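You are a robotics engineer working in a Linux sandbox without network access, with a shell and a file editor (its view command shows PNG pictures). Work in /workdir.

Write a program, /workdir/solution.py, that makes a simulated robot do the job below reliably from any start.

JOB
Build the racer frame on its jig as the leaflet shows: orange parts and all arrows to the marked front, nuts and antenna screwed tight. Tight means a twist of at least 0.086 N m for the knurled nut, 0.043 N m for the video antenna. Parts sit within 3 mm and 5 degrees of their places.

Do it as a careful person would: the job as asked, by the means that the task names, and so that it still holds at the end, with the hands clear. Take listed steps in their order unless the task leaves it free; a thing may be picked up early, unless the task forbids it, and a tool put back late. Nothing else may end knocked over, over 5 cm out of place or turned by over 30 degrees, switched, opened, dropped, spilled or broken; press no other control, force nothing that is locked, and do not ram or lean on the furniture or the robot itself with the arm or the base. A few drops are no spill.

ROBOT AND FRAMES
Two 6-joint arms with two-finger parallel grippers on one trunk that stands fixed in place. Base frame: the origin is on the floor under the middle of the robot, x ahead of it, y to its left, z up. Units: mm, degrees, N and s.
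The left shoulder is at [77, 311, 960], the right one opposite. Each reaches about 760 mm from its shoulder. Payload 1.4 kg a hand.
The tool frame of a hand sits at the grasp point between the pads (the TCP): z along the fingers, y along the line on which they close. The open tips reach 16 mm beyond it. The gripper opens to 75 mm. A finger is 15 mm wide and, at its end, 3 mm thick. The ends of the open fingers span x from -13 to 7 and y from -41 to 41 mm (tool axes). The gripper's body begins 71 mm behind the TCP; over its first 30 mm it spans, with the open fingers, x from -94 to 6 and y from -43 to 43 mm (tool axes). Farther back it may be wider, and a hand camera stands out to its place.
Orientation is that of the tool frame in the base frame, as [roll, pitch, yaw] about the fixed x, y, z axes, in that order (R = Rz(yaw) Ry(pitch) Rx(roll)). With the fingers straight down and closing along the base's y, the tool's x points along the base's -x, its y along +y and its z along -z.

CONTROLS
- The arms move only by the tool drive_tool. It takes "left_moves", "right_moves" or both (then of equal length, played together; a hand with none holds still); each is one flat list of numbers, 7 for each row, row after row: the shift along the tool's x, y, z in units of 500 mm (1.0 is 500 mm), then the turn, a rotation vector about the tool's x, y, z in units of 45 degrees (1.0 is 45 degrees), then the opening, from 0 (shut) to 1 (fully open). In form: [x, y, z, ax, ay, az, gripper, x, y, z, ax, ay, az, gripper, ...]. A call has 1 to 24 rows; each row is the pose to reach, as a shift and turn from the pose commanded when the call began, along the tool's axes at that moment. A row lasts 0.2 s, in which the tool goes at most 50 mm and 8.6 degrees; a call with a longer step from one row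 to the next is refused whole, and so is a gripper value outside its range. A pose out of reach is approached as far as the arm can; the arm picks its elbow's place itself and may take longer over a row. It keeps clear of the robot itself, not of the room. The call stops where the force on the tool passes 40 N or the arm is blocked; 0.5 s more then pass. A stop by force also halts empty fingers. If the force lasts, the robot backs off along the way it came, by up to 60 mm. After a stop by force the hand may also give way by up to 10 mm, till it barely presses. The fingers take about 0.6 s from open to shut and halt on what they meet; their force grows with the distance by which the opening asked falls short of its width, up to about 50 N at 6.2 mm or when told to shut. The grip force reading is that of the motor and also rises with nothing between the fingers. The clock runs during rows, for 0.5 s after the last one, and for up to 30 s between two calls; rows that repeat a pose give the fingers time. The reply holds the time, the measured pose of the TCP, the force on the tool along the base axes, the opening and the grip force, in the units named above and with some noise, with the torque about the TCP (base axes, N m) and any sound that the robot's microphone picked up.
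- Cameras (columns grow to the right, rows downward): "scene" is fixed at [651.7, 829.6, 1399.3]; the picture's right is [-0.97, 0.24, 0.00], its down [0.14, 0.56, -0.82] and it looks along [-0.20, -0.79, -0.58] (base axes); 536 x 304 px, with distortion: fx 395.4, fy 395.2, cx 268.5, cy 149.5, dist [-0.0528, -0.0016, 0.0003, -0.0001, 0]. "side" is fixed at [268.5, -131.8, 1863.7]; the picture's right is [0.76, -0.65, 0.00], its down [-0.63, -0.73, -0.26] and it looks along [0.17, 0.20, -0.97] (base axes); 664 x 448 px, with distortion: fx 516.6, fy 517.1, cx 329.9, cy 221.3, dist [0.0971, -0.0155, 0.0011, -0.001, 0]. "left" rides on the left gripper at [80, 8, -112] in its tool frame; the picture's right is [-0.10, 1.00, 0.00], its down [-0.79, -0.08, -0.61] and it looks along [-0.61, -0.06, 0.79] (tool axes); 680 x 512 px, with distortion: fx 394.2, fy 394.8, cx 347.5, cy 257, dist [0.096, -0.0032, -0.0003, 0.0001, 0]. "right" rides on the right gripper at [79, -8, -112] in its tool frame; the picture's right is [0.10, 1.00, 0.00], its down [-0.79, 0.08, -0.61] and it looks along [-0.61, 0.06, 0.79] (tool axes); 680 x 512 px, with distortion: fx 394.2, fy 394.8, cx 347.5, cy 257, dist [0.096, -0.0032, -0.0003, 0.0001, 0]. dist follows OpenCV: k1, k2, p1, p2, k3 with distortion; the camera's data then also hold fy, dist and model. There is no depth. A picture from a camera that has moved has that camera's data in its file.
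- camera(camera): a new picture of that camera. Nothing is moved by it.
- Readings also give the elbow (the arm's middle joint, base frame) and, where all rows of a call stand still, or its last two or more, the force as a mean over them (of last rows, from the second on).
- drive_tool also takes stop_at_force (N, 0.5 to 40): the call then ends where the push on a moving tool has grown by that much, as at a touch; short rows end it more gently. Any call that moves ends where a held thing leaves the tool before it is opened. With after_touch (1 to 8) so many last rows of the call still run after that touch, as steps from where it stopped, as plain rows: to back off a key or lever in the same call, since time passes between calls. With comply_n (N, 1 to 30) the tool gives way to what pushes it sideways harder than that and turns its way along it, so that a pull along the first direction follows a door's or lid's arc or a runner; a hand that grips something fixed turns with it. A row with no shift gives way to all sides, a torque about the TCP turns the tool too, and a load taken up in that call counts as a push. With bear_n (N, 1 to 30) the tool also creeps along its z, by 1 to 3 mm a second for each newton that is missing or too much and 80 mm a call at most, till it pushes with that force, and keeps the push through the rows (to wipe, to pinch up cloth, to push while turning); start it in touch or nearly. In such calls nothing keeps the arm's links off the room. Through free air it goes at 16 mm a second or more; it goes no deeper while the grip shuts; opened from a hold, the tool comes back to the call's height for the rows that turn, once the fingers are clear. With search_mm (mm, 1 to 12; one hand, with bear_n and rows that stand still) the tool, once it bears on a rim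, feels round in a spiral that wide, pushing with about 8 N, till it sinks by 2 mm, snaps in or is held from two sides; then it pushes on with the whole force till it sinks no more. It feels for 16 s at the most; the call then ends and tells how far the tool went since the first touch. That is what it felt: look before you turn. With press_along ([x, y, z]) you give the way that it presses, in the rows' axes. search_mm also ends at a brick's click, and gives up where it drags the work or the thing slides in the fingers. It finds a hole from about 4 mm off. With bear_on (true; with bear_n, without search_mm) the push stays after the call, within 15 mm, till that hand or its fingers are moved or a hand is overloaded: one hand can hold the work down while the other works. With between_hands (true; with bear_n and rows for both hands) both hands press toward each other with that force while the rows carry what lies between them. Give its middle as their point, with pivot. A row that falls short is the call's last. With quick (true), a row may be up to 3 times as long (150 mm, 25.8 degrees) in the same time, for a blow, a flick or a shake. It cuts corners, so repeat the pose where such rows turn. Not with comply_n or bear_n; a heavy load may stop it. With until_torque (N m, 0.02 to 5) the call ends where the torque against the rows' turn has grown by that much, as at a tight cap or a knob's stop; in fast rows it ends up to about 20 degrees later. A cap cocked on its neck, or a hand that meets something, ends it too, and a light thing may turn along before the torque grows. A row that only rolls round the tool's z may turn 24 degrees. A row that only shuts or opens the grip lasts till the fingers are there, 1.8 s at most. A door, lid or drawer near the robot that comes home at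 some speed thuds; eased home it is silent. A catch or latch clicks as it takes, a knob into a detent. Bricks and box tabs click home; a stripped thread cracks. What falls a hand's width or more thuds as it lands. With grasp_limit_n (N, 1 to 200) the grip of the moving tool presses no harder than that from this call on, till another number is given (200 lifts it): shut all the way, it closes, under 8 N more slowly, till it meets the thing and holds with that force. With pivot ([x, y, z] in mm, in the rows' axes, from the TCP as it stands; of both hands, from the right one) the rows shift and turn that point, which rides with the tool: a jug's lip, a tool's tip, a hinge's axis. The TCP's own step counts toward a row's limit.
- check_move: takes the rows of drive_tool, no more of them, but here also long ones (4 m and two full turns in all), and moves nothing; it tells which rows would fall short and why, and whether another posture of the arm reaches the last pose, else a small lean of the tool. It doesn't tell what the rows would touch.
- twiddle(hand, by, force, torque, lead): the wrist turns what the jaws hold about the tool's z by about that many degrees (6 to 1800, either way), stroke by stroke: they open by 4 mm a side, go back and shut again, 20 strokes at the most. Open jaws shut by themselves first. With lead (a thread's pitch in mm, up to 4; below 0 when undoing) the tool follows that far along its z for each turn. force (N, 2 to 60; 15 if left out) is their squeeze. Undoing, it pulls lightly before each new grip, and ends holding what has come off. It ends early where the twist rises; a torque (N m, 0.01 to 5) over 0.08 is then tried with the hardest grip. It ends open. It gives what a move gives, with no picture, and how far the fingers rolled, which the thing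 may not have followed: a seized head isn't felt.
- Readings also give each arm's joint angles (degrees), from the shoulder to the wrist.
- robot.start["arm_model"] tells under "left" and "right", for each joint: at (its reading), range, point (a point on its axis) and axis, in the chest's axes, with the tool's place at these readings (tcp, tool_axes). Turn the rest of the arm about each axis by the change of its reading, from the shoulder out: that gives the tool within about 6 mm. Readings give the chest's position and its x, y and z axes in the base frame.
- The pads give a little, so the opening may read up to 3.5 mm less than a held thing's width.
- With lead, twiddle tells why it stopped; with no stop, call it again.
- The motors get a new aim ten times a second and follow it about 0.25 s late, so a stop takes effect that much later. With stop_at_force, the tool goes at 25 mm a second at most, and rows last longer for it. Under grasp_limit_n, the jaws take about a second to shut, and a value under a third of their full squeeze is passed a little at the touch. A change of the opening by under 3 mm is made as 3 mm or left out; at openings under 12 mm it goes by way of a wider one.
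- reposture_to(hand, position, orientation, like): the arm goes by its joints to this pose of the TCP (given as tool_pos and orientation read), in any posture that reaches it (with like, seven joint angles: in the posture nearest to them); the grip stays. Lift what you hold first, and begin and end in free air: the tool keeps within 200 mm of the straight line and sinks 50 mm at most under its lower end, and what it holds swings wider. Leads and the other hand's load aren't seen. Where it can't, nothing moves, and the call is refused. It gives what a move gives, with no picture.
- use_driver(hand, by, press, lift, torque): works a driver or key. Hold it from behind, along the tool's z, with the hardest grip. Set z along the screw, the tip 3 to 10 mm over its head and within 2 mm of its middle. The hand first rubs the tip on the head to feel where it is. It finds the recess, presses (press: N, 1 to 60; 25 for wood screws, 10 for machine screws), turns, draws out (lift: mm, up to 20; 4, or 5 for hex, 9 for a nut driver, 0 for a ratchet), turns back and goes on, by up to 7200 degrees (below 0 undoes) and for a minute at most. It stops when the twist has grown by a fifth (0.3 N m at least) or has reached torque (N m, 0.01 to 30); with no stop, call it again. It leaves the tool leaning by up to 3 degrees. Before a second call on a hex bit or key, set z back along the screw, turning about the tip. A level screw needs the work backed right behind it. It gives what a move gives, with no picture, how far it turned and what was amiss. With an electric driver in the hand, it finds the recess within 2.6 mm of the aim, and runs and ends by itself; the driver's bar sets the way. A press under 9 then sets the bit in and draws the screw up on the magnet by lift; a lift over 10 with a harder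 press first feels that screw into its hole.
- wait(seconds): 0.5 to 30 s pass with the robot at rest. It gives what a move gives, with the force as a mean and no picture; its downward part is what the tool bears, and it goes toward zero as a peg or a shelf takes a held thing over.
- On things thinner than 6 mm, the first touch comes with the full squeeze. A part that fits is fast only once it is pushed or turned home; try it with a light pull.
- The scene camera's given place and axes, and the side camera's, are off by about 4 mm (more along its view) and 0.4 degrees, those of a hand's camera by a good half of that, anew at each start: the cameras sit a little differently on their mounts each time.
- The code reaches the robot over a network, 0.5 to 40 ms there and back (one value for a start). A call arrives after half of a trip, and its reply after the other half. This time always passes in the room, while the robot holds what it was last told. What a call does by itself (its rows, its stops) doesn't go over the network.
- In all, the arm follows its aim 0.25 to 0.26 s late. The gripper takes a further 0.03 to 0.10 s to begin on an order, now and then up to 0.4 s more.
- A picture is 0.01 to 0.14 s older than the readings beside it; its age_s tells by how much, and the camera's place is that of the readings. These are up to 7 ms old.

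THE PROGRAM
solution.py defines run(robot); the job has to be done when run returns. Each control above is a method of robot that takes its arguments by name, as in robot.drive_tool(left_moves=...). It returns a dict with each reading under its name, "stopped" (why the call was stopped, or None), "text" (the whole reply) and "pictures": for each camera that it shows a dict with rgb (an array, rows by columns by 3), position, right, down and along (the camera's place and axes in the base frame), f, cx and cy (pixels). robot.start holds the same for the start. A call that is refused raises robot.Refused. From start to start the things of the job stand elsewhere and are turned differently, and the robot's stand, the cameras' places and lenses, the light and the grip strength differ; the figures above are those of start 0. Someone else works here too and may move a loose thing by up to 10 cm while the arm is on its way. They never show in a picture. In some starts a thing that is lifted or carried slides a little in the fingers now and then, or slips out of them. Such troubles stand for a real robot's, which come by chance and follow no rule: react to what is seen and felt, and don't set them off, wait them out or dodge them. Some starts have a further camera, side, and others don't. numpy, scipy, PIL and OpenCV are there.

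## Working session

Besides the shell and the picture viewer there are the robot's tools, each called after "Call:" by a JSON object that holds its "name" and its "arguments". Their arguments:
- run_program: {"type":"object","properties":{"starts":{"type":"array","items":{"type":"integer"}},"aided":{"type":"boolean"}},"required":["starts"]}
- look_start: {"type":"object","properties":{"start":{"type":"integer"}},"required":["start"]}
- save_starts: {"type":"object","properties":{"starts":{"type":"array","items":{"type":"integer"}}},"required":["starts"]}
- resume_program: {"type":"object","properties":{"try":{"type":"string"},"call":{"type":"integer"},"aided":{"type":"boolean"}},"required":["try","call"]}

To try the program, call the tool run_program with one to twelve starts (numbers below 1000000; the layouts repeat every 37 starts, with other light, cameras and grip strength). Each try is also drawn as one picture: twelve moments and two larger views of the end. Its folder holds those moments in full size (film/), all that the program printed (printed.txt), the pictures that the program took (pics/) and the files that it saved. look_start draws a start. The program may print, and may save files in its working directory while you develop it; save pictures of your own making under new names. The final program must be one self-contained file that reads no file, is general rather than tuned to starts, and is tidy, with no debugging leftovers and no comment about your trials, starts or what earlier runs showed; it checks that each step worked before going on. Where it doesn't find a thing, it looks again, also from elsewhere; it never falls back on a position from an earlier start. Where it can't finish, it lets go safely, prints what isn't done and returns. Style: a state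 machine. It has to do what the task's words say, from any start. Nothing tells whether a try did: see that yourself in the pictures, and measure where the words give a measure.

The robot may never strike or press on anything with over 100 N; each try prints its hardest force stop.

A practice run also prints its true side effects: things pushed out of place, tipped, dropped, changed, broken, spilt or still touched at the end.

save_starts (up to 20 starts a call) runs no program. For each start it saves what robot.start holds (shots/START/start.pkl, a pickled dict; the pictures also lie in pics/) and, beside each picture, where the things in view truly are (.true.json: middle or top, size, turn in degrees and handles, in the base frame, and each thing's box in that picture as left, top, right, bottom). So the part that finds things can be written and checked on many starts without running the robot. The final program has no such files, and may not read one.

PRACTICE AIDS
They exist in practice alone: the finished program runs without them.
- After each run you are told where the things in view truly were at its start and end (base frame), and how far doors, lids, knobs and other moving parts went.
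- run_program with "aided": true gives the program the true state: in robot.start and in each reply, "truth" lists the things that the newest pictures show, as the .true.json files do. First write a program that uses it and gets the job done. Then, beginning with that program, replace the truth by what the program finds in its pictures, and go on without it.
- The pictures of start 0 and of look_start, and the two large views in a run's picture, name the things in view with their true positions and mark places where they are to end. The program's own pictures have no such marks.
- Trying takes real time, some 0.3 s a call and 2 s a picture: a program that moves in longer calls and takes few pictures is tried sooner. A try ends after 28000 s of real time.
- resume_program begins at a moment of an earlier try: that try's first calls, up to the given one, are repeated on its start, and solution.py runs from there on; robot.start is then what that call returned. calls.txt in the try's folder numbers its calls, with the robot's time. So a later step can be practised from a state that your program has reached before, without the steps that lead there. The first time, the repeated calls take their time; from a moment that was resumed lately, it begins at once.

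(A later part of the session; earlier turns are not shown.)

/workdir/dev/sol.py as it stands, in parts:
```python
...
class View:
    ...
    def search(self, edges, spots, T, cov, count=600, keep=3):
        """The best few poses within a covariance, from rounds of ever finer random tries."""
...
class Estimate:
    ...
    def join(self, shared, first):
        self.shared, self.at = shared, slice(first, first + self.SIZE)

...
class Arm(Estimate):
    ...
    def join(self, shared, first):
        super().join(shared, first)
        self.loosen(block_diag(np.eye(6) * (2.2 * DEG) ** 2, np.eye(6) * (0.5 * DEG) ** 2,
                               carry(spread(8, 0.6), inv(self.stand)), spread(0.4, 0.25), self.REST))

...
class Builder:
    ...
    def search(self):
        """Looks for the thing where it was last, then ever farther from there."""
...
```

```bash
cd /workdir; for s in 76 78 81 82 83 86 87 89 94 98 100; do echo "== $s"; grep -h "screwed" runs/027_start$s/log.txt | sed 's/NOTE screwed//' | tr '\n' ' ' | cut -c1-400; echo; done; grep -n "STATE\|PLAN\|make way\|found\|gone" runs/027_start101/log.txt | tail -60 | cut -c1-170
```

```text
== 76
[644 820]  True 0.04 [857 1143]  True -0.16 [975 1349]  True 0.07 [1078 1546]  True 0.11 [1197 1792]  True 1.95 [1257 1910]  True 1.77 [1295 1988]  True 1.69 [1333 2066]  True 1.68 [1373 2146]  True 1.65 [1416 2228]  True 1.79 [1454 2305]  True 1.76 [1497 2388]  True 1.70 [1573 2556]  True 1.81 [1623 2664]  True 1.79 

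== 78
[603 768]  True -0.13 [720 1001]  True -0.07 [799 1189]  True 0.03 [925 1428]  True -0.24 [1073 1744]  True 1.54 [1125 1863]  True 1.19 [1181 1985]  True 1.10 [1238 2113]  True 1.20 [1288 2229]  True 1.14 [1342 2351]  True 1.17 [1399 2469]  True 1.31 [1439 2557]  True 1.36 [1507 2708]  True 1.18 [1557 2825]  True 1.27 

== 81
[812 1244]  True -0.11 [955 1529]  True -0.40 [1071 1756]  True -0.13 [1195 2005]  True -0.10 [1323 2258]  True 1.71 [1384 2389]  True 1.37 [1448 2515]  True 1.24 [1492 2605]  True 1.38 [1540 2697]  True 1.29 [1582 2783]  True 1.21 [1625 2868]  True 1.18 [1682 2988]  True 1.20 

== 82
[686 896]  True -0.09 [797 1136]  True -0.30 [909 1364]  True 0.04 [1001 1554]  True 0.02 [1125 1803]  True 1.44 [1176 1915]  True 1.38 [1239 2058]  True 1.37 [1299 2177]  True 1.42 [1342 2263]  True 1.46 [1392 2373]  True 1.40 [1441 2482]  True 1.42 [1514 2652]  True 1.23 [1560 2739]  True 1.33 [1632 2908]  True 1.21 

== 83
[760 1038]  False -0.90 [868 1289]  True -0.39 [969 1522]  True -0.14 [1071 1739]  True 0.10 [1225 2075]  True 1.33 [1263 2163]  True 1.35 [1304 2256]  True 1.32 [1348 2353]  True 1.49 [1394 2456]  True 1.30 [1438 2555]  True 1.28 [1477 2646]  True 1.25 

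== 86
[627 782]  True -0.08 [776 1058]  True -0.33 [871 1252]  True -0.05 [954 1442]  True -0.07 [1240 1944]  True 0.80 

== 87
[768 935]  True -0.06 [899 1156]  True -0.30 [968 1320]  True -0.08 [1052 1500]  True 0.18 [1222 1852]  True 0.77 

== 89
[702 872]  True -0.15 [796 1072]  True -0.31 [863 1232]  True -0.10 [952 1430]  True 0.12 [1093 1752]  True 0.76 

== 94
[760 987]  True -0.30 [879 1240]  True -0.32 [982 1453]  True 0.08 [1104 1686]  True 0.22 [1244 2002]  True 1.27 [1283 2092]  True 1.16 [1344 2249]  True 1.15 [1387 2340]  True 1.17 [1431 2435]  True 1.21 [1481 2560]  True 1.23 [1520 2649]  True 1.14 [1559 2738]  True 1.21 

== 98
[715 853]  True -0.39 [803 1056]  True -0.19 [878 1244]  True -0.00 [976 1469]  True -0.15 [1086 1702]  True 0.44 

== 100
[815 968]  True -0.06 [926 1192]  True -0.27 [1109 1456]  True -0.04 [1201 1643]  True 0.11 [1311 1861]  True 1.52 [1373 1998]  True 1.44 [1411 2074]  True 1.36 [1484 2239]  True 1.15 [1534 2345]  True 1.40 [1583 2450]  True 1.35 [1623 2530]  True 1.75 [1687 2669]  True 1.41 [1726 2748]  True 1.49 [1780 2860]  True 1.35 

1323:[643 761] STATE choose wall 2117 cpu 224
1325:[643 761] STATE search wall 2117 cpu 224
1330:[645 764] STATE choose wall 2122 cpu 225
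1332:[645 764] STATE search wall 2122 cpu 225
1337:[647 768] STATE choose wall 2129 cpu 226
1339:[647 768] STATE search wall 2129 cpu 226
1344:[649 770] STATE choose wall 2136 cpu 228
1346:[649 770] STATE search wall 2136 cpu 228
1351:[651 774] STATE choose wall 2142 cpu 229
1353:[651 774] STATE search wall 2142 cpu 229
1357:[653 777]   found tail mount [-136.42 -301.24   39.57] yaw -173.23 lean 174.22 share 0.64 0.59 1.00 dist 252.72
1359:[653 777] STATE choose wall 2149 cpu 232
1361:[653 777] STATE make_way wall 2156 cpu 239
1362:[653 777] NOTE make way tail mount 0
1363:[653 777] STATE search wall 2156 cpu 239
1367:[655 788]   found tail mount [-134.96 -300.69   38.44] yaw -173.59 lean 179.91 share 0.64 0.50 1.00 dist 256.59
1369:[655 788] STATE choose wall 2169 cpu 241
1371:[655 788] STATE make_way wall 2176 cpu 248
1372:[655 788] NOTE make way tail mount 1
1373:[655 788] STATE search wall 2176 cpu 248
1377:[657 799]   found tail mount [-134.9  -300.69   38.38] yaw -173.77 lean 179.74 share 0.64 0.52 1.00 dist 249.22
1379:[657 799] STATE choose wall 2189 cpu 250
1381:[657 799] STATE make_way wall 2195 cpu 257
1382:[657 799] NOTE make way tail mount 2
1383:[657 799] STATE search wall 2195 cpu 257
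1387:[659 809]   found tail mount [-135.49 -300.4    35.37] yaw -172.70 lean 167.46 share 0.60 0.73 0.93 dist 266.63
1389:[659 809] STATE choose wall 2207 cpu 260
1391:[659 809] STATE make_way wall 2214 cpu 266
1392:[659 809] NOTE make way tail mount 3
1393:[659 809] STATE search wall 2214 cpu 266
1397:[661 819]   found tail mount [-134.95 -300.81   38.39] yaw -173.47 lean 179.80 share 0.67 0.54 1.00 dist 269.66
1399:[661 819] STATE choose wall 2226 cpu 269
1401:[661 819] STATE make_way wall 2233 cpu 275
1402:[661 819] NOTE make way tail mount 4
1403:[661 819] STATE search wall 2233 cpu 275
1407:[663 829]   found tail mount [-136.75 -301.07   40.18] yaw -173.56 lean 174.54 share 0.62 0.63 1.00 dist 235.06
1409:[663 829] STATE choose wall 2246 cpu 278
1411:[663 829] STATE make_way wall 2251 cpu 283
1412:[663 829] NOTE make way tail mount 5
1413:[663 829] STATE search wall 2251 cpu 283
1417:[665 838]   found tail mount [-134.98 -300.76   38.34] yaw -173.52 lean 179.85 share 0.66 0.53 1.00 dist 257.30
1419:[665 838] STATE choose wall 2263 cpu 285
1421:[665 838] STATE make_way wall 2270 cpu 292
1422:[665 838] NOTE make way tail mount 6
1423:[665 838] STATE search wall 2270 cpu 292
1427:[667 848]   found tail mount [-134.96 -300.83   38.39] yaw -173.58 lean 179.87 share 0.65 0.53 1.00 dist 255.31
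1429:[667 848] STATE choose wall 2282 cpu 295
1431:[667 848] STATE make_way wall 2289 cpu 302
1432:[667 848] NOTE make way tail mount 7
1433:[667 848] STATE search wall 2289 cpu 302
1437:[669 859]   found tail mount [-136.41 -301.02   39.25] yaw -173.47 lean 174.42 share 0.61 0.55 1.00 dist 234.08
1439:[669 859] STATE choose wall 2302 cpu 304
1441:[669 859] STATE make_way wall 2310 cpu 311
1442:[669 859] NOTE make way tail mount 8
1443:[669 859] STATE search wall 2310 cpu 311
1447:[671 870]   found tail mount [-135.89 -300.69   36.94] yaw -173.71 lean 175.72 share 0.63 0.55 1.00 dist 242.75
1449:[671 870] STATE choose wall 2323 cpu 314
1451:[671 870] STATE make_way wall 2330 cpu 321
1452:[671 870] NOTE make way tail mount 9
1453:[671 870] STATE give_up wall 2330 cpu 321
```

```bash
cd /workdir; grep -n "CAL" runs/027_start87/log.txt | head -5 | cut -c1-60; n=$(grep -n "CAL" runs/027_start87/log.txt | sed -n 3p | cut -d: -f1); sed -n "$((n-3)),$((n+28))p" runs/027_start87/log.txt | cut -c1-230; grep "sweep" runs/027_start87/log.txt
```

```text
2377:[1242 1885] CAL knurl break sq 45 tq 0.04 hand 1 thing 
2385:[1246 1889] CAL knurl break sq 45 tq 0.07 hand 1 thing 
2394:[1251 1896] CAL knurl break sq 45 tq 0.10 hand 14 thing
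2400:[1254 1902] CAL knurl loosen sq 45 tq 0.00 hand 72 thin
2408:[1259 1910] CAL knurl loosen sq 45 tq 0.00 hand 72 thin
[1251 1896] look right board 0.69 182 moved [-0.39  0.1  -0.16 -0.02 -0.02 -0.01] botto:0.55/0.0/34 blue :0.70/0.5/257 blue :0.67/0.8/340 arm c:0.85/0.0/54 top p:0.74/0.9/304 tail :0.72/0.3/101 knurl:0.81/1.0/136 knurl:0.96/0.6/14
[1251 1896]   film 409
[1251 1896]   height 0.11 [  0.79   0.36   0.26  -0.63  -0.39 -57.91] frame [ 0.82 -0.04  0.15 -0.2  -0.24 -0.25] 0.96 TRUE z799 y-158 t0 arms 0 -2 0 0
[1251 1896] CAL knurl break sq 45 tq 0.10 hand 14 thing 15 sum 18 Tz -0.03 open 12.90 gf 40.00 stopped in row 9 (righ
[1253 1902]   off [-1.09  0.76 -0.93] [0.31 0.31 0.24] worst 1.33 trim [-2.13  2.23 -3.84  0.39  0.35 -0.06] F [-4.1 -1.6 -0.5]
[1254 1902]   camera not placed right
[1254 1902] look right board 0.66 194 moved [ 0.08 -0.35  0.12  0.02  0.02  0.02] botto:0.27/0.0/34 blue :0.09/0.0/245 blue :0.16/0.0/348 arm c:0.14/1.0/55 top p:0.22/0.5/322 tail :0.11/0.3/92 knurl:0.09/0.0/136 knurl:0.23/0.4/140
[1254 1902]   film 410
[1254 1902]   height 0.00 [  0.01   0.16   0.07  -0.65  -0.37 -57.95] frame [ 0.84  0.1   0.21 -0.21 -0.25 -0.25] 0.23  arms -34 -37 -35 -34
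[1254 1902] CAL knurl loosen sq 45 tq 0.00 hand 72 thing 0 sum 18 Tz -0.03 open 12.90 gf 58.10 
[1256 1908]   off [-3.14 -0.64 -1.58] [-0.34  0.7   0.31] worst 3.20 trim [-1.74  1.95 -3.47  0.26  0.23 -0.15] F [-5.3 -2.2 -0.9]
[1257 1909]   off [-3.23 -0.12 -1.1 ] [-0.25  0.67  0.34] worst 3.23 trim [-0.57  2.16 -2.85  0.39 -0.05 -0.27] F [-1.3 -1.  -0.2]
[1258 1910]   off [-2.29 -0.21 -1.14] [-0.23  0.45  0.18] worst 2.30 trim [ 1.55  2.2  -2.09  0.54 -0.44 -0.48] F [-1.2  0.  -0.1]
[1259 1910]   camera not placed right
[1259 1910] look right board 0.64 194 moved [-0.24  0.38 -0.1  -0.01 -0.02 -0.01] botto:0.16/0.0/36 blue :0.09/0.1/237 blue :0.09/0.0/339 arm c:0.22/1.0/63 top p:0.20/0.5/347 camer:0.26/0.0/22 tail :0.16/0.2/98 knurl:0.18/0.0/136 
[1259 1910]   film 411
[1259 1910]   height 0.17 [  1.32   2.59   0.6   -1.36  -0.66 -57.75] frame [ 1.73  1.07  0.3  -1.01 -0.19  0.  ] 0.90  arms -28 -31 -29 -28
[1259 1910] CAL knurl loosen sq 45 tq 0.00 hand 72 thing 0 sum 18 Tz -0.08 open 13.30 gf 43.10 
[1261 1917]   off [5.82 1.48 3.64] [ 0.55 -1.59 -0.5 ] worst 6.01 trim [ 3.05  2.29 -1.3   0.68 -0.7  -0.59] F [ 0.5 -0.3  0.2]
[1262 1918]   off [ 2.9   0.46 -0.1 ] [ 0.12 -0.51 -0.48] worst 2.94 trim [ 0.86  1.75 -2.75  0.46 -0.07 -0.39] F [ 1.2 -0.1  0.1]
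[1263 1918]   off [ 2.82  0.34 -0.22] [ 0.1  -0.6  -0.28] worst 2.84 trim [-1.11  1.43 -2.75  0.39  0.24 -0.1 ] F [ 0.3 -0.6  0.4]
[1264 1918]   camera not placed right
[1264 1918] look right board 0.61 183 moved [ 0.14  0.7   0.25 -0.06  0.03 -0.03] botto:0.02/0.0/34 blue :0.11/0.0/274 blue :0.13/0.0/338 arm c:0.08/1.0/53 top p:0.14/0.6/279 tail :0.16/0.2/93 knurl:0.13/0.0/136 knurl:0.26/0.3/140
[1264 1918]   film 412
[1264 1918]   height 0.00 [  0.08  -0.3    0.13  -1.32  -0.76 -57.84] frame [ 1.94  0.89  0.42 -0.96 -0.26 -0.14] 0.26  arms -23 -26 -24 -23
[1264 1918] CAL knurl loosen sq 45 tq 0.00 hand 71 thing 0 sum 18 Tz -0.03 open 13.70 gf 43.30 
[1266 1926]   off [-2.07 -0.66  0.97] [0.08 0.34 0.25] worst 2.17 trim [-3.01  1.19 -2.75  0.32  0.6   0.07] F [-1.5 -1.1 -0.2]
[1267 1927]   off [-1.78 -0.57  1.09] [0.02 0.46 0.31] worst 1.87 trim [-2.23  1.46 -3.14  0.29  0.47 -0.03] F [-0.2 -1.3  0. ]
[1268 1928]   off [ 1.16  0.02 -1.43] [-0.   -0.18 -0.2 ] worst 1.16 trim [-1.09  1.86 -3.91  0.27  0.2  -0.22] F [ 0.2 -0.6  0.3]
[1269 1928]   camera not placed right
[1269 1928] look right board 0.67 185 moved [ 0.13  0.34  0.21 -0.02  0.01 -0.03] botto:0.05/0.0/35 blue :0.08/0.0/258 blue :0.11/0.0/347 arm c:0.07/1.0/53 top p:0.20/0.5/319 tail :0.20/0.3/92 knurl:0.14/0.0/136 knurl:0.22/0.4/140
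[1269 1928]   film 413
[703 788] NOTE sweep right y70t24 70 -15
[837 1010] NOTE sweep right y75t18 75 -30
[929 1202] NOTE sweep right y145t12 145 -80
[1012 1380] NOTE sweep right y140t6 140 -90
[1096 1564] NOTE sweep right y60t30 60 -15
[1224 1858] NOTE sweep right y75t18 75 -35
```

```bash
cd /workdir; for s in 83 86; do echo == $s; grep -B9 "left its place" runs/027_start$s/log.txt | cut -c1-260; done
```

```text
== 83
[691 875]   off [-0.21 -1.76 -0.16] [ 0.27 -0.23  0.14] worst 1.77 trim [-2.67 -0.7  -1.72  0.1   0.16 -0.04] F [-5.3  1.6  1. ]
[691 875]   stroke open 13.90 28.10 T [-0.06 -0.09  0.06] F [-5.3  1.6  1. ] turned 70 
[692 878]   off [ 0.   -0.02  0.77] [-0.09 -0.24 -0.28] worst 0.02 trim [-2.67 -0.7  -1.72  0.1   0.16 -0.04] F [-2.4  3.2 -0.3]
[693 881]   off [ 0.91 -0.78  0.98] [ 0.12 -0.15  0.49] worst 1.20 trim [-2.67 -0.7  -2.03  0.14  0.26  0.08] F [-1.7  0.5  0.1]
[693 881]   stroke open 13.20 28.10 T [-0.03  0.   -0.02] F [-1.7  0.5  0.1] turned 70 
[694 883]   off [ 0.2  -1.07  0.06] [ 0.03 -0.13 -0.04] worst 1.08 trim [-2.67 -0.7  -2.03  0.14  0.26  0.08] F [ 3.1 -2.  -1. ]
[695 883] look left board 0.77 58 moved [-0.32 -0.54 -0.2   0.06 -0.03  0.01] botto:0.73/0.0/82 blue :0.78/0.9/289 blue :0.48/0.4/196 arm c:0.74/0.4/31 top p:0.79/1.0/496 speed:0.34/0.3/175 fligh:0.59/0.3/90 camer:0.55/0.8/202 tail :0.66/0.1/111 knurl:0.84/0.8
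[695 883]   film 264
[695 883]   height 0.92 [ 3.6  -1.19  1.15  2.1   7.88 22.14] frame [-0.22 -0.51  0.42  0.08  0.01 -0.25] 0.84 TRUE z802 y-90 t0 arms 0 -2 1 -2
[695 883] TROUBLE the knurled nut or the frame has left its place
== 86
[750 1018]   height -0.14 [  0.1   -0.54   0.05  -0.23  -0.16 116.75] frame [ 0.99 -1.55 -0.91  0.06  0.18  0.14] 0.94 TRUE z799 y61 t0 arms -2 -1 0 -1
[750 1018] NOTE tighten False after 100 TRUE z799 y61 t0 arms -2 -1 0 -1
[751 1024]   REPLY drive_tool stopped in row 11 (left hand): the torque grew by the amount asked; the commanded pose is now the measured one
[751 1024] stopped left stopped in row 11 (left hand): the torque grew by the amount asked; the commanded pose is now the measured one [-0.66 -0.04 -0.5  -0.27 -0.   -0.85]
[751 1024]   stroke open 14.10 33.20 T [-0.04  0.09 -0.03] F [ 1.8 -0.4  0.2] turned 48.48 stopped in row 11 (left hand): the torque grew by the amount asked; the commanded pose is now the measured one
[752 1026]   off [ 2.33 -0.05 -0.32] [-0.03 -0.55  0.31] worst 2.33 trim [ 0.61  0.97 -2.34  0.34  0.01  0.1 ] F [-3.1  3.  -0.1]
[753 1026] look left board 0.42 105 moved [-1.4  -0.68 -1.04  0.1  -0.17 -0.  ] botto:0.74/0.0/91 blue :0.67/0.6/381 blue :0.51/0.7/259 arm c:0.54/0.5/63 top p:0.64/0.9/362 speed:0.58/0.3/70 fligh:0.52/0.5/82 tail :0.68/0.4/107 knurl:0.95/0.4/140 knurl:0.88/0.
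[753 1026]   film 271
[753 1026]   height -0.07 [  0.9   -0.38   0.62  -0.54  -0.03 117.19] frame [ 1.84 -2.2  -0.38 -0.15  0.06  0.43] 0.95 TRUE z799 y14 t0 arms -2 -1 0 -1
[753 1026] TROUBLE the knurled nut or the frame has left its place
--
[1327 2097]   astray left 0.20 0.62 [-5.99 -3.2  -3.68  0.55 -0.61 -0.48]
[1327 2097] look left board 0.67 103 moved [ 5.82  3.32  3.66 -0.53  0.61  0.41] blue :0.61/0.5/250 blue :0.54/0.7/280 top p:0.90/0.9/70 tail :0.86/0.5/103 knurl:0.84/0.4/96 knurl:0.90/0.8/136 video:0.89/0.5/202
[1327 2097]   film 414
[1327 2097]   height 0.13 [  -0.04   -0.04    0.      0.16    0.28 -164.94] frame [ 1.32 -0.03  0.17 -0.06  0.03 -0.42] 0.89 TRUE z821 y44 t0 arms -2 -2 0 -1
[1327 2097] CAL video slip sq 15 tq 0.00 hand -79 thing 0 sum 0 Tz 0.13 open 15.60 gf 10.00 
[1329 2104]   off [-1.65  0.65  0.34] [0.41 0.42 0.08] worst 1.77 trim [-0.23 -1.81  4.38 -0.1  -0.49  0.15] F [-2.1  1.5 -1.7]
[1330 2104] look left board 0.19 103 moved [-0.79 -0.31 -1.66  0.22 -0.07 -0.05] blue :0.64/0.6/330 blue :0.57/0.7/309 top p:0.79/0.9/125 tail :0.69/0.3/123 knurl:0.88/0.4/136 knurl:0.92/0.9/138 video:0.85/0.5/217
[1330 2104]   film 415
[1330 2104]   height 0.55 [   3.23   -1.35    1.55   -0.05    0.16 -164.85] frame [ 4.21 -1.37  1.05 -0.06 -0.09 -0.37] 0.85 TRUE z821 y44 t0 arms -2 -2 0 -1
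[1330 2104] CAL trouble the video antenna or the frame has left its place
```

```bash
cd /workdir; grep -n "height\|stroke open\|sweep\|first turn\|SEATED\|jumped\|tighten\|TROUBLE\|STATE" runs/027_start83/log.txt | awk -F'[][ ]' '$2>=650 && $2<=762' | cut -d: -f2- | cut -c1-190 | sed 's/  */ /g'
```

```text
[659 790] route left to [-330.77 492.67 229.89] spare 8.00 height None rows 18
[660 797] first turn -45
[663 802] STATE check wall 2127 cpu 170
[664 802] SEATED knurled nut [-0.12 -0.14 3.94 0.02 0.01 0.09] frame [-0.28 0.1 0.15 -0.03 -0. -0.2 ] 0.94
[664 802] STATE screw wall 2129 cpu 170
[664 802] NOTE sweep left y5t48 5 -65
[664 802] route right to [-338.99 -441.29 227.13] spare 6.51 height 227.13 rows 34
[666 813] route left to [24.56 35.02 90.32] spare 0.00 height None rows 23
[669 820] height 3.78 [-0.06 -0.32 3.86 0.03 -0.05 -0.03] frame [-0.23 -0.12 0.2 0.04 0.01 -0.12] 0.94 TRUE z803 y-136 t0 arms 0 -1 0 0
[671 823] height 3.85 [-0.08 -0.15 3.9 0.01 -0.14 0.02] frame [-0.24 -0.15 0.24 0.06 -0.02 -0.09] 0.86 TRUE z803 y-136 t0 arms 0 -1 0 0
[674 829] stroke open 13.90 28.10 T [ 0.02 -0.1 0.01] F [-3.7 2. 0.8] turned 70 
[676 834] stroke open 13.20 27.70 T [0.06 0.03 0. ] F [ 1.9 -0.3 0.5] turned 70 
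[678 840] stroke open 13.90 25.60 T [ 0. -0.11 0.02] F [-5. 1.9 0.2] turned 70 
[680 846] stroke open 13.20 27.20 T [-0.08 0.06 0.01] F [ 3.5 -0.9 0.4] turned 70 
[682 852] stroke open 13.90 29.70 T [-0.07 -0.02 0.04] F [-2. 0.4 0.5] turned 70 
[684 854] jumped knurled nut 0.50 0.88 [ 4.99 0.52 -1.86 1.7 8.56 7.74]
[684 854] height 1.85 [1.95 0.64 1.79 1.49 7.61 7.54] frame [ 0.01 0.17 0.26 -0.07 0.01 -0.02] 0.88 TRUE z802 y-114 t0 arms 1 -1 1 0
[685 858] stroke open 13.20 28.80 T [0.01 0.01 0.01] F [-1.5 -0.2 0.1] turned 70 
[687 864] stroke open 13.90 25.70 T [ 0. -0.12 0.02] F [-3.1 2. -0.6] turned 70 
[689 869] stroke open 13.20 25.40 T [0.09 0.04 0.01] F [ 3.8 -1.3 1.3] turned 70 
[691 875] stroke open 13.90 28.10 T [-0.06 -0.09 0.06] F [-5.3 1.6 1. ] turned 70 
[693 881] stroke open 13.20 28.10 T [-0.03 0. -0.02] F [-1.7 0.5 0.1] turned 70 
[695 883] height 0.92 [ 3.6 -1.19 1.15 2.1 7.88 22.14] frame [-0.22 -0.51 0.42 0.08 0.01 -0.25] 0.84 TRUE z802 y-90 t0 arms 0 -2 1 -2
[695 883] TROUBLE the knurled nut or the frame has left its place
[695 883] STATE recover wall 2500 cpu 175
[699 888] STATE choose wall 2507 cpu 176
[699 888] STATE check wall 2507 cpu 176
[700 888] route left to [-14.64 39.94 83.5 ] spare 0.00 height 105.12 rows 8
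[702 892] SEATED knurled nut [ 2.02 -0.35 1.34 0.98 3.33 23.44] frame [-0.16 0.16 0.21 -0.16 -0.02 -0.34] 0.93
[702 892] STATE screw wall 2515 cpu 177
[702 892] NOTE sweep left y5t48 5 -65
[702 892] route left to [24.73 35.14 87.72] spare 0.00 height 87.72 rows 13
[704 897] height 2.21 [ 0.14 0.08 2.34 0.92 2.14 22.47] frame [-0.01 0.82 0.22 0.15 0.02 -0.3 ] 0.90 TRUE z802 y-90 t0 arms 0 -2 1 -2
[706 900] height 2.29 [-0.02 -0.66 2.23 0.72 1.77 22.83] frame [ 0.09 0.25 0.13 0.13 -0.05 -0.18] 0.89 TRUE z802 y-90 t0 arms 0 -2 1 -2
[711 908] stroke open 13.90 29.60 T [ 0. -0.06 0. ] F [-2.6 0.4 -1.3] turned 70 
[715 915] stroke open 13.20 25.60 T [-0.01 0.01 0.03] F [-2.1 1.3 0.7] turned 70 
[717 920] stroke open 13.90 27.10 T [-0.08 -0.08 0.03] F [-2.2 1.1 -0.3] turned 70 
[719 926] stroke open 13.20 29.50 T [-0.08 0.06 0.01] F [-0.8 1.4 0. ] turned 70 
[721 932] stroke open 13.90 29.30 T [-0.06 -0.06 -0.01] F [-2.2 1.3 -0.5] turned 70 
[723 934] height 1.51 [-0.49 -0.4 1.66 0.4 1.79 23.25] frame [-0.4 -0.22 0.34 -0.02 -0.07 -0.21] 0.54 TRUE z801 y-70 t0 arms 0 -2 2 -1
[724 938] stroke open 13.20 27.50 T [-0.04 0.05 0.02] F [-0.8 0.2 -1. ] turned 70 
[726 944] stroke open 13.90 26.60 T [ 0.01 -0.12 0.05] F [-5.2 0.8 0.7] turned 70 
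[728 950] stroke open 13.20 26.20 T [-0.06 0.03 -0.01] F [-1. 1.5 1.3] turned 70 
[730 956] stroke open 13.90 29.10 T [ 0.03 -0.03 0. ] F [ 0.1 0.2 -0.6] turned 70 
[732 961] stroke open 13.20 28.00 T [-0.06 0.06 0.01] F [-1.3 1. 0.3] turned 70 
[734 964] height 0.04 [ 0.03 -0.15 -0.34 1.08 2.31 43.56] frame [-0.47 -0.25 0. -0.01 0.02 -0.28] 0.50 TRUE z800 y-44 t0 arms 0 -3 2 -2
[735 970] stroke open 13.90 37.10 T [-0.03 -0.14 0.05] F [-5.4 2.6 0.9] turned 70 
[737 973] height -0.07 [-0.24 -0.24 -0.06 1.47 2.87 47.62] frame [-0.8 -0.21 -0.02 0.07 0.03 -0.46] 0.74 TRUE z800 y-115 t0 arms 0 -3 2 -1
[737 973] NOTE tighten False after 70 TRUE z800 y-115 t0 arms 0 -3 2 -1
[738 979] stroke open 13.20 40.20 T [-0.04 -0.08 0.02] F [-2. 0.1 -0.5] turned 70 
[740 982] height -0.17 [-0.11 -0.02 -0.17 1.67 3.45 52.36] frame [-0.88 -0.39 0.01 0.06 0.08 -0.37] 0.68 TRUE z800 y179 t0 arms 0 -3 2 -1
[740 982] NOTE tighten False after 70 TRUE z800 y179 t0 arms 0 -3 2 -1
[741 988] stroke open 13.90 36.80 T [-0.05 -0.02 0.04] F [-1.1 0.9 0.2] turned 70 
[743 991] height -0.19 [ 0.37 0.32 -0.33 1.74 3.97 53.16] frame [-0.45 -0.31 -0.11 0.03 0.08 -0.32] 0.83 TRUE z800 y109 t0 arms 0 -3 2 -1
[743 991] NOTE tighten False after 70 TRUE z800 y109 t0 arms 0 -3 2 -1
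[744 997] stroke open 13.00 36.00 T [ 0.03 -0.13 0.03] F [-3.7 1.5 -0.3] turned 70 
[746 1000] height -0.46 [ 0.17 0.49 -0.57 1.44 4.59 50.69] frame [-0.14 -0.13 -0.17 -0.09 0.05 -0.27] 0.74 TRUE z800 y46 t0 arms 0 -3 2 -1
[746 1000] NOTE tighten False after 70 TRUE z800 y46 t0 arms 0 -3 2 -1
[747 1006] stroke open 13.90 36.60 T [-0.08 -0.09 0.01] F [-1.5 0.9 0. ] turned 70 
[749 1008] height -0.49 [-0.38 -0.41 0.12 1.75 4.9 54.11] frame [-0.46 -0.65 0.38 0.01 0.04 -0.3 ] 0.78 TRUE z800 y-24 t0 arms 0 -3 2 -1
[749 1008] NOTE tighten False after 70 TRUE z800 y-24 t0 arms 0 -3 2 -1
[750 1015] stroke open 13.00 38.90 T [0.02 0.13 0.06] F [ 1. -0.7 -0.3] turned 70 
[752 1017] height -0.71 [-0.49 0.36 -0.9 1.71 5.4 56.68] frame [-0.88 -0.73 0.3 -0.21 0.06 -0.24] 0.77 TRUE z800 y-89 t0 arms 0 -3 2 -1
[752 1017] NOTE tighten False after 70 TRUE z800 y-89 t0 arms 0 -3 2 -1
[753 1024] stroke open 13.90 36.50 T [-0.07 0.02 0. ] F [-1.2 0.8 -0.2] turned 70 
[755 1026] height -0.96 [ 0.25 0.81 -1.37 1.62 5.79 53.87] frame [-0.51 -0.04 -0.14 -0.16 0.05 -0.22] 0.73 TRUE z799 y-159 t0 arms 0 -3 2 -1
[755 1026] NOTE tighten False after 70 TRUE z799 y-159 t0 arms 0 -3 2 -1
[756 1032] stroke open 13.00 36.20 T [-0.09 0. 0.04] F [-0.6 0.4 -0.1] turned 70 
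[758 1035] height -0.93 [ 0.1 -0.47 -0.79 1.99 5.94 56.02] frame [-0.32 -0.55 -0.07 -0.01 0.05 -0.21] 0.76 TRUE z799 y136 t0 arms 0 -3 2 -1
[758 1035] NOTE tighten False after 70 TRUE z799 y136 t0 arms 0 -3 2 -1
[759 1035] height -0.90 [-0.22 0.07 -0.9 2.1 6.15 54.81] frame [-0.45 -0.64 -0.08 -0.01 0.05 -0.19] 0.76 TRUE z799 y136 t0 arms 0 -3 2 -1
[760 1038] STATE advance wall 3237 cpu 191
[760 1038] STATE choose wall 3237 cpu 191
[760 1038] STATE fetch wall 3237 cpu 191
[760 1038] route right to [-151.04 -30.61 57.19] spare 0.00 height None rows 19
[760 1038] route left to [-330.77 492.67 229.89] spare 3.53 height None rows 23
```

```bash
cd /workdir; cat > dev/an_tot.py <<'E'
import sys,re,glob
for d in sorted(glob.glob(f'/workdir/runs/{sys.argv[1]}_start*')):
    tot=0;out=[];first=0;n=0;t0=0;done=False;sw='';st=[]
    for l in open(d+'/log.txt'):
        t=re.match(r'\[(\d+) (\d+)\]',l)
        if 'first turn' in l: first=min(150,-float(l.split()[-1]));tot=0;n=0;t0=int(t[2]);done=False;st=[]
        if 'NOTE sweep' in l: sw=' '.join(l.split()[4:])
        m=re.search(r'stroke open .* turned ([-\d.]+)',l)
        if m and not done: tot+=float(m[1]);n+=1
        m=re.search(r'tighten (\w+) after ([-\d.]+) TRUE z(\d+) y(-?\d+)',l)
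        if m and not done: st.append(f"{m[1][0]}{float(m[2]):.0f}:{m[4]}")
        if 'NOTE screwed' in l and not done: out.append(f"  {sw:24s} first {first:3.0f} +{tot:5.0f} n{n:2d} t{int(t[2])-t0:4d} {' '.join(st[-5:])}");done=True
    print(d[-12:]);print('\n'.join(out))
E
python3 dev/an_tot.py 027
```

```text
027_start100
  right y55t30 55 -15      first  95 + 2214 n33 t 208 T3:-41 T1:-42
  right y60t30 60 -30      first  90 + 2087 n25 t 165 T8:-14 T10:-17
  right y85t18 85 -35      first  95 + 2159 n20 t 146 T-0:-154 T-0:-154
  right y135t12 135 -90    first  85 + 2274 n12 t 133 T12:-78 T12:-79
  right y55t42 55 -20      first  70 + 1876 n27 t 166 T0:14 T0:14
027_start101

/027_start76
  right y60t42 60 -15      first  80 + 2131 n30 t 190 T30:7 T1:5
  right y60t36 60 -20      first  95 + 2092 n28 t 191 F80:5 F80:-79 T12:-89 T0:-91
  right y70t24 70 -15      first  85 + 2040 n26 t 159 T-0:-174 T-0:-174
  right y70t18 70 -30      first  90 + 2201 n24 t 149 T1:-87 T1:-88
  right y55t48 55 -15      first  50 + 2100 n32 t 200 T0:15 T-0:14
/027_start78
  left y35t18 35 -90       first 100 + 2068 n18 t 145 F100:150 T91:57 T2:56
  right y95t24 95 -25      first  90 + 2106 n19 t 164 T56:-117 T10:-119
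  left y85t6 85 -150       first 110 + 2187 n11 t 133 T70:-98 T2:-100
  right y155t6 155 -80     first 100 + 2224 n12 t 148 T-0:144 T0:143
  left y10t30 10 -70       first  95 + 2800 n37 t 255 T-0:44 T0:44
/027_start81
  left y15t36 15 -60       first  90 + 2174 n30 t 194 T57:-20 T17:-24
  right y65t42 65 -5       first  70 + 2193 n33 t 226 F70:-72 F70:-141 T22:-160 T1:-160
  left y25t24 25 -80       first  85 + 2136 n22 t 163 T35:-78 T0:-80
  right y75t30 75 -15      first 100 + 2106 n25 t 185 T16:-8 T20:-12
  left y5t48 5 -55         first  35 + 1800 n32 t 205 T-0:-91 T-0:-91
/027_start82
  left y10t36 10 -75       first 100 + 1986 n25 t 175 T31:-40 T1:-41
  right y70t30 70 -20      first  95 + 2098 n25 t 183 F90:3 F90:-86 F90:-175 T27:156 T1:155
  left y25t24 25 -95       first  90 + 2189 n20 t 167 T14:-101 T15:-103
  right y130t12 130 -80    first  90 + 2140 n12 t 128 T38:-160 T1:-163
  right y65t42 65 -10      first  75 + 2249 n32 t 198 T-1:-90 T0:-90
/027_start83
  left y5t48 5 -65         first  45 + 1960 n28 t 241 F70:46 F70:-24 F70:-89 F70:-159 F70:136
  right y60t42 60 -15      first  75 + 2134 n30 t 201 F75:97 F75:21 F75:-42 T21:-65 T13:-66
  left y10t36 10 -75       first 100 + 2079 n26 t 196 T39:129 T0:127
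  right y65t24 65 -15      first  90 + 2111 n28 t 171 F80:-109 T31:-124 T0:-125
  right y60t54 60 -5       first  50 + 2340 n38 t 244 T-0:-47 T-0:-47
/027_start86
  left y80t12 80 -145      first 120 + 2081 n11 t 126 T51:-127 T5:-128
  left y25t24 25 -95       first  85 + 2265 n26 t 228 F100:61 T1:13 T0:12
  left y85t0 85 -155       first 130 + 2162 n11 t 138 T5:-33 T6:-33
  left y75t6 75 -155       first 135 + 2161 n12 t 147 T-0:-72 T-0:-73
  left y10t24 10 -70       first  85 + 4576 n55 t 390 T-0:44 T0:44
/027_start87
  right y70t24 70 -15      first  90 + 2026 n25 t 153 T69:-154 T1:-155
  right y75t18 75 -30      first  95 + 2085 n21 t 152 F100:-75 T92:-174 T3:-176
  right y145t12 145 -80    first 110 + 2106 n11 t 124 T62:151 T19:148
  right y140t6 140 -90     first 130 + 2323 n12 t 127 T12:-119 T11:-119
  right y60t30 60 -15      first  95 + 3300 n46 t 295 T-0:29 T1:30
/027_start89
  right y100t18 100 -45    first  95 + 2102 n16 t 144 T69:-82 T2:-84
  right y140t12 140 -90    first 115 + 2203 n12 t 143 T9:-27 T10:-27
  right y150t6 150 -80     first 135 + 2073 n11 t 121 T1:-144 T2:-145
  right y145t0 145 -90     first 125 + 2221 n12 t 149 T3:165 T3:165
  right y80t24 80 -30      first  95 + 3190 n31 t 239 T0:-167 T0:-166
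/027_start94
  left y10t36 10 -60       first  90 + 2169 n32 t 197 F70:-127 F70:163 T56:112 T13:109
  left y5t48 5 -65         first  45 + 2211 n33 t 211 F70:-157 F70:138 T32:109 T9:107
  left y20t24 20 -75       first 100 + 2251 n25 t 172 T56:-101 T10:-101
  left y5t30 5 -70         first 100 + 2176 n31 t 186 T1:-88 T0:-88
  left y10t54 10 -60       first  60 + 2100 n32 t 220 T-0:147 T1:147
/027_start98
  left y90t0 90 -145       first  95 + 2162 n12 t 135 F100:147 F100:58 T82:-13 T1:-16
  right y155t6 155 -75     first 115 + 2097 n11 t 138 T25:-27 T1:-29
  left y85t0 85 -150       first 100 + 2181 n11 t 130 T54:-36 T11:-38
  right y160t0 160 -75     first  90 + 2265 n12 t 165 T2:-44 T3:-44
  left y45t18 45 -115      first 125 + 2080 n15 t 153 T-0:-60 T1:-60
```

```bash
cd /workdir; for s in 78 86 89 98 100; do echo == $s; grep -B5 "fingers lost" runs/027_start$s/log.txt | grep -v "film\|look \|^--\|REPLY\|stopped left\|stopped right"| cut -c1-170 | sed 's/  */ /g'; done | head -70
```

```text
== 78
[904 1389] stroke open 13.20 26.10 T [-0.02 -0.01 0.08] F [0.7 0.3 0.4] turned 235 
[905 1394] off [ 0.2 -0.41 0.21] [ 0.01 -0.29 0.21] worst 0.45 trim [-3.22 0.97 3.55 0.67 -0.29 0.57] F [-1.1 -0.5 -0.4]
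[906 1397] stroke open 0.00 43.90 T [ 0.06 -0.03 0.02] F [-1.1 0.1 -0.5] turned 108.64 stopped in row 12 (right hand): the held thing left the tool; the commanded pos
[906 1397] TROUBLE the fingers lost the knurled nut
== 86
[669 847] off [-0.88 0.95 -4.83] [0.51 0.41 0.04] worst 1.29 trim [-1.19 -1.01 -1.24 -0.01 -0.12 -0.22] F [ 4.9 -2.7 -0.7]
[670 848] off [-0.33 1.02 -1.77] [0.29 0.21 0.05] worst 1.07 trim [-0.66 -1.58 2.12 -0.32 -0.36 -0.25] F [-0.1 -0.2 -0.3]
[671 849] off [ 0.63 -0.29 0.91] [ 0.07 -0.23 0.12] worst 0.70 trim [-0.47 -2.24 3.35 -0.49 -0.48 -0.28] F [ 0.7 -1. 0.1]
[672 853] off [ 0.82 -2.05 4.78] [-0.51 -1.04 0.09] worst 2.21 trim [-0.47 -2.24 3.35 -0.49 -0.48 -0.28] F [ 0.3 -0.3 0.9]
[672 853] stroke open 0.00 32.30 T [-0.02 0. 0.05] F [ 0.3 -0.3 0.9] turned 100 
[672 853] TROUBLE the fingers lost the knurled nut
[707 919] stroke open 13.70 28.10 T [-0.06 -0.11 0.03] F [-3.4 2.7 -2.4] turned 95 
[708 921] off [ 0.26 0.83 -0.94] [ 0.04 -0.06 0.02] worst 0.87 trim [-0.78 -1.22 0.48 -0.05 -0.17 -0.12] F [-3.1 2.4 0.1]
[709 923] stroke open 0.00 37.00 T [ 0. -0.03 0. ] F [-0.5 0.7 -0.2] turned 5.70 stopped in row 3 (left hand): the held thing left the tool; the commanded pose is 
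[709 923] TROUBLE the fingers lost the knurled nut
[850 1219] height 0.28 [ 0.58 0.37 0.2 -0.67 0.92 120.12] frame [ 0.18 0.2 0.01 -0.16 -0.05 -0.16] 0.86 TRUE z799 y136 t0 arms -2 -1 0 -1
[851 1224] stroke open 0.00 43.00 T [-0.02 0.05 -0.01] F [ 0.2 -1.8 -0.7] turned 231.35 stopped in row 21 (left hand): the held thing left the tool; the commanded pose
[851 1224] TROUBLE the fingers lost the knurled nut
[930 1400] stroke open 12.90 24.50 T [ 0.02 -0.02 0.06] F [-0.5 0.5 1.9] turned 230 
[931 1404] off [0.13 0.24 0.35] [-0.02 -0.03 -0.05] worst 0.28 trim [-0.02 -0.54 2.92 -0.33 -0.3 0. ] F [ 1.1 -0.1 -0.1]
[932 1408] stroke open 0.00 43.20 T [0.03 0. 0. ] F [-0.2 0.4 0.8] turned 90.81 stopped in row 10 (left hand): the held thing left the tool; the commanded pose is 
[932 1408] TROUBLE the fingers lost the knurled nut
[1138 1763] stroke open 15.60 19.20 T [-0.09 0.07 0.09] F [ 1.7 0.3 -1. ] turned 90 
[1139 1765] off [-0.49 -0.58 -0.17] [-0.11 -0.05 0.12] worst 0.76 trim [ 1.82 -0.56 1.62 -0.14 -0.35 0.38] F [-2.4 0.2 -0.5]
[1140 1769] stroke open 0.00 23.00 T [ 0. -0.02 -0.01] F [-1.2 0.2 0.1] turned 90.19 stopped in row 10 (left hand): the held thing left the tool; the commanded pose
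[1140 1769] TROUBLE the fingers lost the video antenna
[1150 1782] off [-2.56 3.25 -8.35] [0.66 0.83 0.06] worst 4.14 trim [-0.94 -1.12 -2.7 0.02 -0.02 -0.23] F [ 2. -0.7 -0.3]
[1151 1783] off [ 1.49 -0.25 3.49] [-0.07 -0.28 0.03] worst 1.51 trim [ 0.7 -3.28 3.14 -0.37 -0.52 -0.27] F [-0.8 0.4 -0.1]
[1152 1784] off [1.29 0.29 0.6 ] [ 0. -0.48 0.12] worst 1.33 trim [-0.33 -3.09 0.73 -0.32 -0.34 -0.29] F [1.6 0.4 0.1]
[1153 1788] off [-2.03 -2.88 1.78] [-0.34 -0.36 -0.03] worst 3.52 trim [-0.33 -3.09 0.73 -0.32 -0.34 -0.29] F [ 3.3 -2.3 0.1]
[1153 1788] stroke open 0.00 26.10 T [0.01 0.01 0. ] F [ 3.3 -2.3 0.1] turned 85 
[1153 1788] TROUBLE the fingers lost the video antenna
[1165 1804] stroke open 15.60 20.10 T [-0.08 0.01 0.16] F [ 3.6 -1.5 -1.4] turned 90 
[1166 1807] off [-1.03 0.59 1.8 ] [-0.27 -0.4 0.16] worst 1.19 trim [ 1.88 -2.94 3.66 -0.54 -0.93 -0.09] F [-3. 1.9 -0.8]
[1167 1810] stroke open 0.00 0.00 T [-0.04 -0.04 0. ] F [-3.3 0.1 -0.1] turned 90.43 stopped in row 10 (left hand): the held thing left the tool; the commanded pose 
[1167 1810] TROUBLE the fingers lost the video antenna
== 89
[775 1032] stroke open 13.00 28.70 T [ 0. -0.14 0.04] F [-2.5 -0.8 -1.3] turned 230 
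[776 1036] off [-1. 1.06 1.52] [-0.12 -0.1 0.13] worst 1.46 trim [-0.99 0.49 -0.71 -0.1 0.19 0.25] F [-0.8 -1. 0.5]
[777 1040] stroke open 0.00 46.20 T [ 0.02 -0.02 0.03] F [-0.7 -0.7 -0.5] turned 114.01 stopped in row 12 (right hand): the held thing left the tool; the commanded pos
[777 1040] TROUBLE the fingers lost the knurled nut
[931 1390] stroke open 13.60 28.60 T [-0.04 -0.16 0.12] F [-2.7 -1. -0.5] turned 235 
[932 1395] off [ 0.18 -0.95 0.25] [-0. -0.17 -0.09] worst 0.96 trim [ 0.52 0.08 2. 0.21 -0.16 -0.38] F [-0.2 0.1 -0.5]
[933 1398] stroke open 0.00 46.00 T [ 0.05 -0.03 0.03] F [-2.6 -1.1 0.2] turned 100.49 stopped in row 11 (right hand): the held thing left the tool; the commanded pos
[933 1398] TROUBLE the fingers lost the knurled nut
== 98
[955 1430] stroke open 13.00 26.90 T [-0.09 0.04 0. ] F [3.5 2.2 0.2] turned 235 
[956 1434] off [-1.47 0.61 0.34] [-0.04 -0.08 0.4 ] worst 1.59 trim [-0.34 -1.58 1.31 0.04 -0.02 0.05] F [2.2 2.4 0.7]
[957 1438] stroke open 0.00 42.00 T [-0.02 -0.04 0.01] F [ 1.6 -0.1 -0.1] turned 146.31 stopped in row 14 (right hand): the held thing left the tool; the commanded pos
[957 1438] TROUBLE the fingers lost the knurled nut
== 100
[741 821] off [-3. 2.28 -5.23] [0.7 0.84 0.33] worst 3.76 trim [ 0.36 -0.9 2.44 -0.13 -0.52 -0.01] F [-1. -0.6 -2.5]
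[741 821] stroke open 13.90 27.10 T [ 0.04 -0.03 0.03] F [-1. -0.6 -2.5] turned 75 
[742 824] off [-0.59 0.07 0.25] [-0.17 -0.23 0.09] worst 0.60 trim [ 0.36 -0.9 2.44 -0.13 -0.52 -0.01] F [-1. 0. -0.9]
[743 827] off [ 2.48 -1.19 5.53] [ 0.06 -0.63 0.01] worst 2.75 trim [ 0.61 -0.94 2.33 -0.06 -0.43 -0.04] F [-2.4 -1.1 -0.4]
[743 827] stroke open 0.00 39.30 T [ 0. -0.03 0.02] F [-2.4 -1.1 -0.4] turned 75 
[743 827] TROUBLE the fingers lost the knurled nut
```

```bash
cd /workdir; cat > dev/an_z.py <<'E'
import sys,re,glob,numpy as np
A=[]
for d in sorted(glob.glob(f'/workdir/runs/{sys.argv[1]}_start*')):
    offs=[];R=[]
    for l in open(d+'/log.txt'):
        if 'JOB DONE' in l: break
        m=re.search(r'  off \[([^\]]*)\].*trim \[([^\]]*)\] F \[([^\]]*)\]',l)
        if m: offs.append([np.array(m[k].split(),float) for k in(1,2,3)])
        if 'NOTE sweep' in l: tilt=int(re.search(r't(\d+) ',l)[1])
        m=re.search(r'stroke open ([\d.]+).* turned ([-\d.]+) ?(.*)',l)
        if m:
            if not m[3].strip() and len(offs)>=2: R.append((offs[-2][0][2],offs[-1][0][2],len(offs)>2,offs[-1][2][2],float(m[1]),tilt,np.hypot(*offs[-1][0][:2]),offs[-1][1][2]))
            offs=[]
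    R=np.array(R)
    if len(R):
        dz=R[:,1]-R[:,0];A.append(R)
        print(d[-9:],len(R),'start z %.1f+-%.1f end z %.1f+-%.1f'%(R[:,0].mean(),R[:,0].std(),R[:,1].mean(),R[:,1].std()),'dz>2: %d >3: %d <-3: %d'%((dz>2).sum(),(dz>3).sum(),(dz<-3).sum()),'settled %d'%R[:,2].sum(),'side %.1f'%R[:,6].mean(),'trimz %.1f+-%.1f'%(R[:,7].mean(),R[:,7].std()))
R=np.vstack(A);dz=R[:,1]-R[:,0]
for s in(0,1): k=R[:,2]==s;print('settled',s,k.sum(),'dz %.2f+-%.2f'%(dz[k].mean(),dz[k].std()),np.percentile(dz[k],[1,5,50,95,99]).round(1))
print('F vs dz',np.polyfit(dz,R[:,3],1))
E
python3 dev/an_z.py 027; grep -h "height\|stroke open\|first turn\|NOTE sweep" runs/027_start{76,89,100}/log.txt | awk '/first turn/{t=-$NF; if(t>150)t=150} /stroke open/{for(i=1;i<=NF;i++) if($i=="turned") t+=$(i+1)} /height/ && /z82/{for(i=1;i<=NF;i++) if($i=="TRUE") if (t<2600) printf "%d:%s,%s,h%s ", t,$(i+1),$(i+2),$4} /first turn/{print ""}' | grep z82 | cut -c1-600
```

```text
_start100 247 start z -0.1+-1.0 end z -1.0+-1.5 dz>2: 6 >3: 1 <-3: 20 settled 24 side 1.5 trimz -2.2+-1.0
7_start76 245 start z -0.0+-0.7 end z -0.9+-1.2 dz>2: 1 >3: 0 <-3: 21 settled 21 side 1.6 trimz -2.6+-0.8
7_start78 221 start z 0.0+-0.9 end z -1.1+-1.4 dz>2: 1 >3: 0 <-3: 25 settled 28 side 1.6 trimz -1.5+-1.3
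7_start81 234 start z -0.0+-0.9 end z -0.9+-1.7 dz>2: 7 >3: 3 <-3: 25 settled 24 side 2.2 trimz -2.3+-1.7
7_start82 254 start z 0.0+-0.8 end z -0.8+-1.4 dz>2: 3 >3: 1 <-3: 16 settled 24 side 1.6 trimz -2.2+-1.0
7_start83 208 start z -0.1+-0.7 end z -0.7+-1.2 dz>2: 0 >3: 0 <-3: 8 settled 13 side 1.8 trimz -2.3+-0.7
7_start86 99 start z -0.1+-1.5 end z -0.2+-2.2 dz>2: 18 >3: 9 <-3: 10 settled 30 side 2.2 trimz 0.3+-2.0
7_start87 105 start z 0.1+-1.0 end z -0.8+-1.8 dz>2: 5 >3: 1 <-3: 11 settled 12 side 1.9 trimz -0.5+-1.1
7_start89 70 start z -0.1+-0.9 end z -0.9+-1.6 dz>2: 1 >3: 0 <-3: 9 settled 10 side 1.1 trimz -0.4+-1.8
7_start94 228 start z 0.0+-0.8 end z -0.8+-1.3 dz>2: 4 >3: 0 <-3: 21 settled 17 side 2.0 trimz -2.7+-0.8
7_start98 50 start z 0.1+-0.8 end z -0.2+-1.1 dz>2: 2 >3: 0 <-3: 1 settled 11 side 1.2 trimz 1.2+-2.2
settled 0 1747 dz -0.82+-1.46 [-4.4 -3.3 -0.7  1.3  2.4]
settled 1 214 dz -0.57+-2.06 [-4.8 -4.  -0.5  2.6  4.8]
F vs dz [ 0.03490812 -0.04060022]
50:z823,y-35,h3.38 50:z823,y-35,h3.41 400:z822,y-24,h2.83 750:z822,y-11,h2.24 1100:z821,y15,h1.79 1450:z821,y15,h1.58 1800:z821,y14,h1.51 2150:z821,y14,h1.56 2150:z821,y15,h1.60 2149:z821,y14,h1.68 2149:z821,y14,h1.95 2149:z821,y14,h1.90 2149:z821,y14,h1.93 2499:z821,y14,h1.88 
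95:z823,y100,h3.34 95:z823,y100,h3.05 535:z822,y21,h2.15 975:z821,y-59,h1.33 1415:z821,y-166,h1.00 1855:z821,y-166,h0.72 2295:z821,y-166,h0.60 
70:z823,y-55,h3.42 70:z823,y-55,h3.50 445:z822,y-66,h2.81 820:z822,y-81,h2.11 1195:z821,y15,h1.53 1570:z821,y14,h1.45 1945:z821,y14,h1.42 1945:z821,y14,h1.39 1945:z821,y14,h1.47 1945:z821,y14,h1.52 1945:z821,y14,h1.57 1945:z821,y14,h1.53 2320:z821,y14,h1.32 
```

```bash
cd /workdir; cat > dev/an_end.py <<'E'
import sys,re,glob
for d in sorted(glob.glob(f'/workdir/runs/{sys.argv[1]}_start*')):
    out=[];y0=None;done=True
    for l in open(d+'/log.txt'):
        if 'first turn' in l: first=min(150,-float(l.split()[-1]));y0=None;done=False;st=[]
        m=re.search(r'TRUE z(\d+) y(-?\d+)',l)
        if m and not done:
            if y0 is None: y0=int(m[2])+first
            if 'tighten' in l: st.append(('T' if 'True' in l else 'F')+str(int((int(m[2])-y0+180)%360-180)))
        if 'NOTE screwed' in l and not done: out.append(','.join(st[-3:]));done=True
    print(d[-8:],' | '.join(out))
E
python3 dev/an_end.py 027
```

```text
start100 T-13,T-14 | T-15,T-18 | T-43,T-43 | T-48,T-49 | T-1,T-1
start101 
_start76 T-16,T-18 | F-4,T-14,T-16 | T-32,T-32 | T-42,T-43 | T0,T-1
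_start78 F79,T-14,T-15 | T-18,T-20 | T-34,T-36 | T-43,T-44 | T-2,T-2
_start81 T-13,T-17 | F3,T-16,T-16 | T-12,T-14 | T-16,T-20 | T-1,T-1
_start82 T-15,T-16 | F12,T-17,T-18 | T-40,T-42 | T-31,T-34 | T-1,T-1
_start83 F2,F-68,F-133 | F11,T-12,T-13 | T-12,T-14 | F-11,T-26,T-27 | T-2,T-2
_start86 T-14,T-15 | F28,T-20,T-21 | T-42,T-42 | T-37,T-38 | T-2,T-2
_start87 T-13,T-14 | F81,T-18,T-20 | T-14,T-17 | T-51,T-51 | T-1,T0
_start89 T-13,T-15 | T-43,T-43 | T-26,T-27 | T-42,T-42 | T-2,T-1
_start94 F36,T-15,T-18 | F15,T-14,T-16 | T-73,T-73 | T-36,T-36 | T-1,T-1
_start98 F56,T-15,T-18 | T-19,T-21 | T-14,T-16 | T-33,T-33 | T-1,T-1
```

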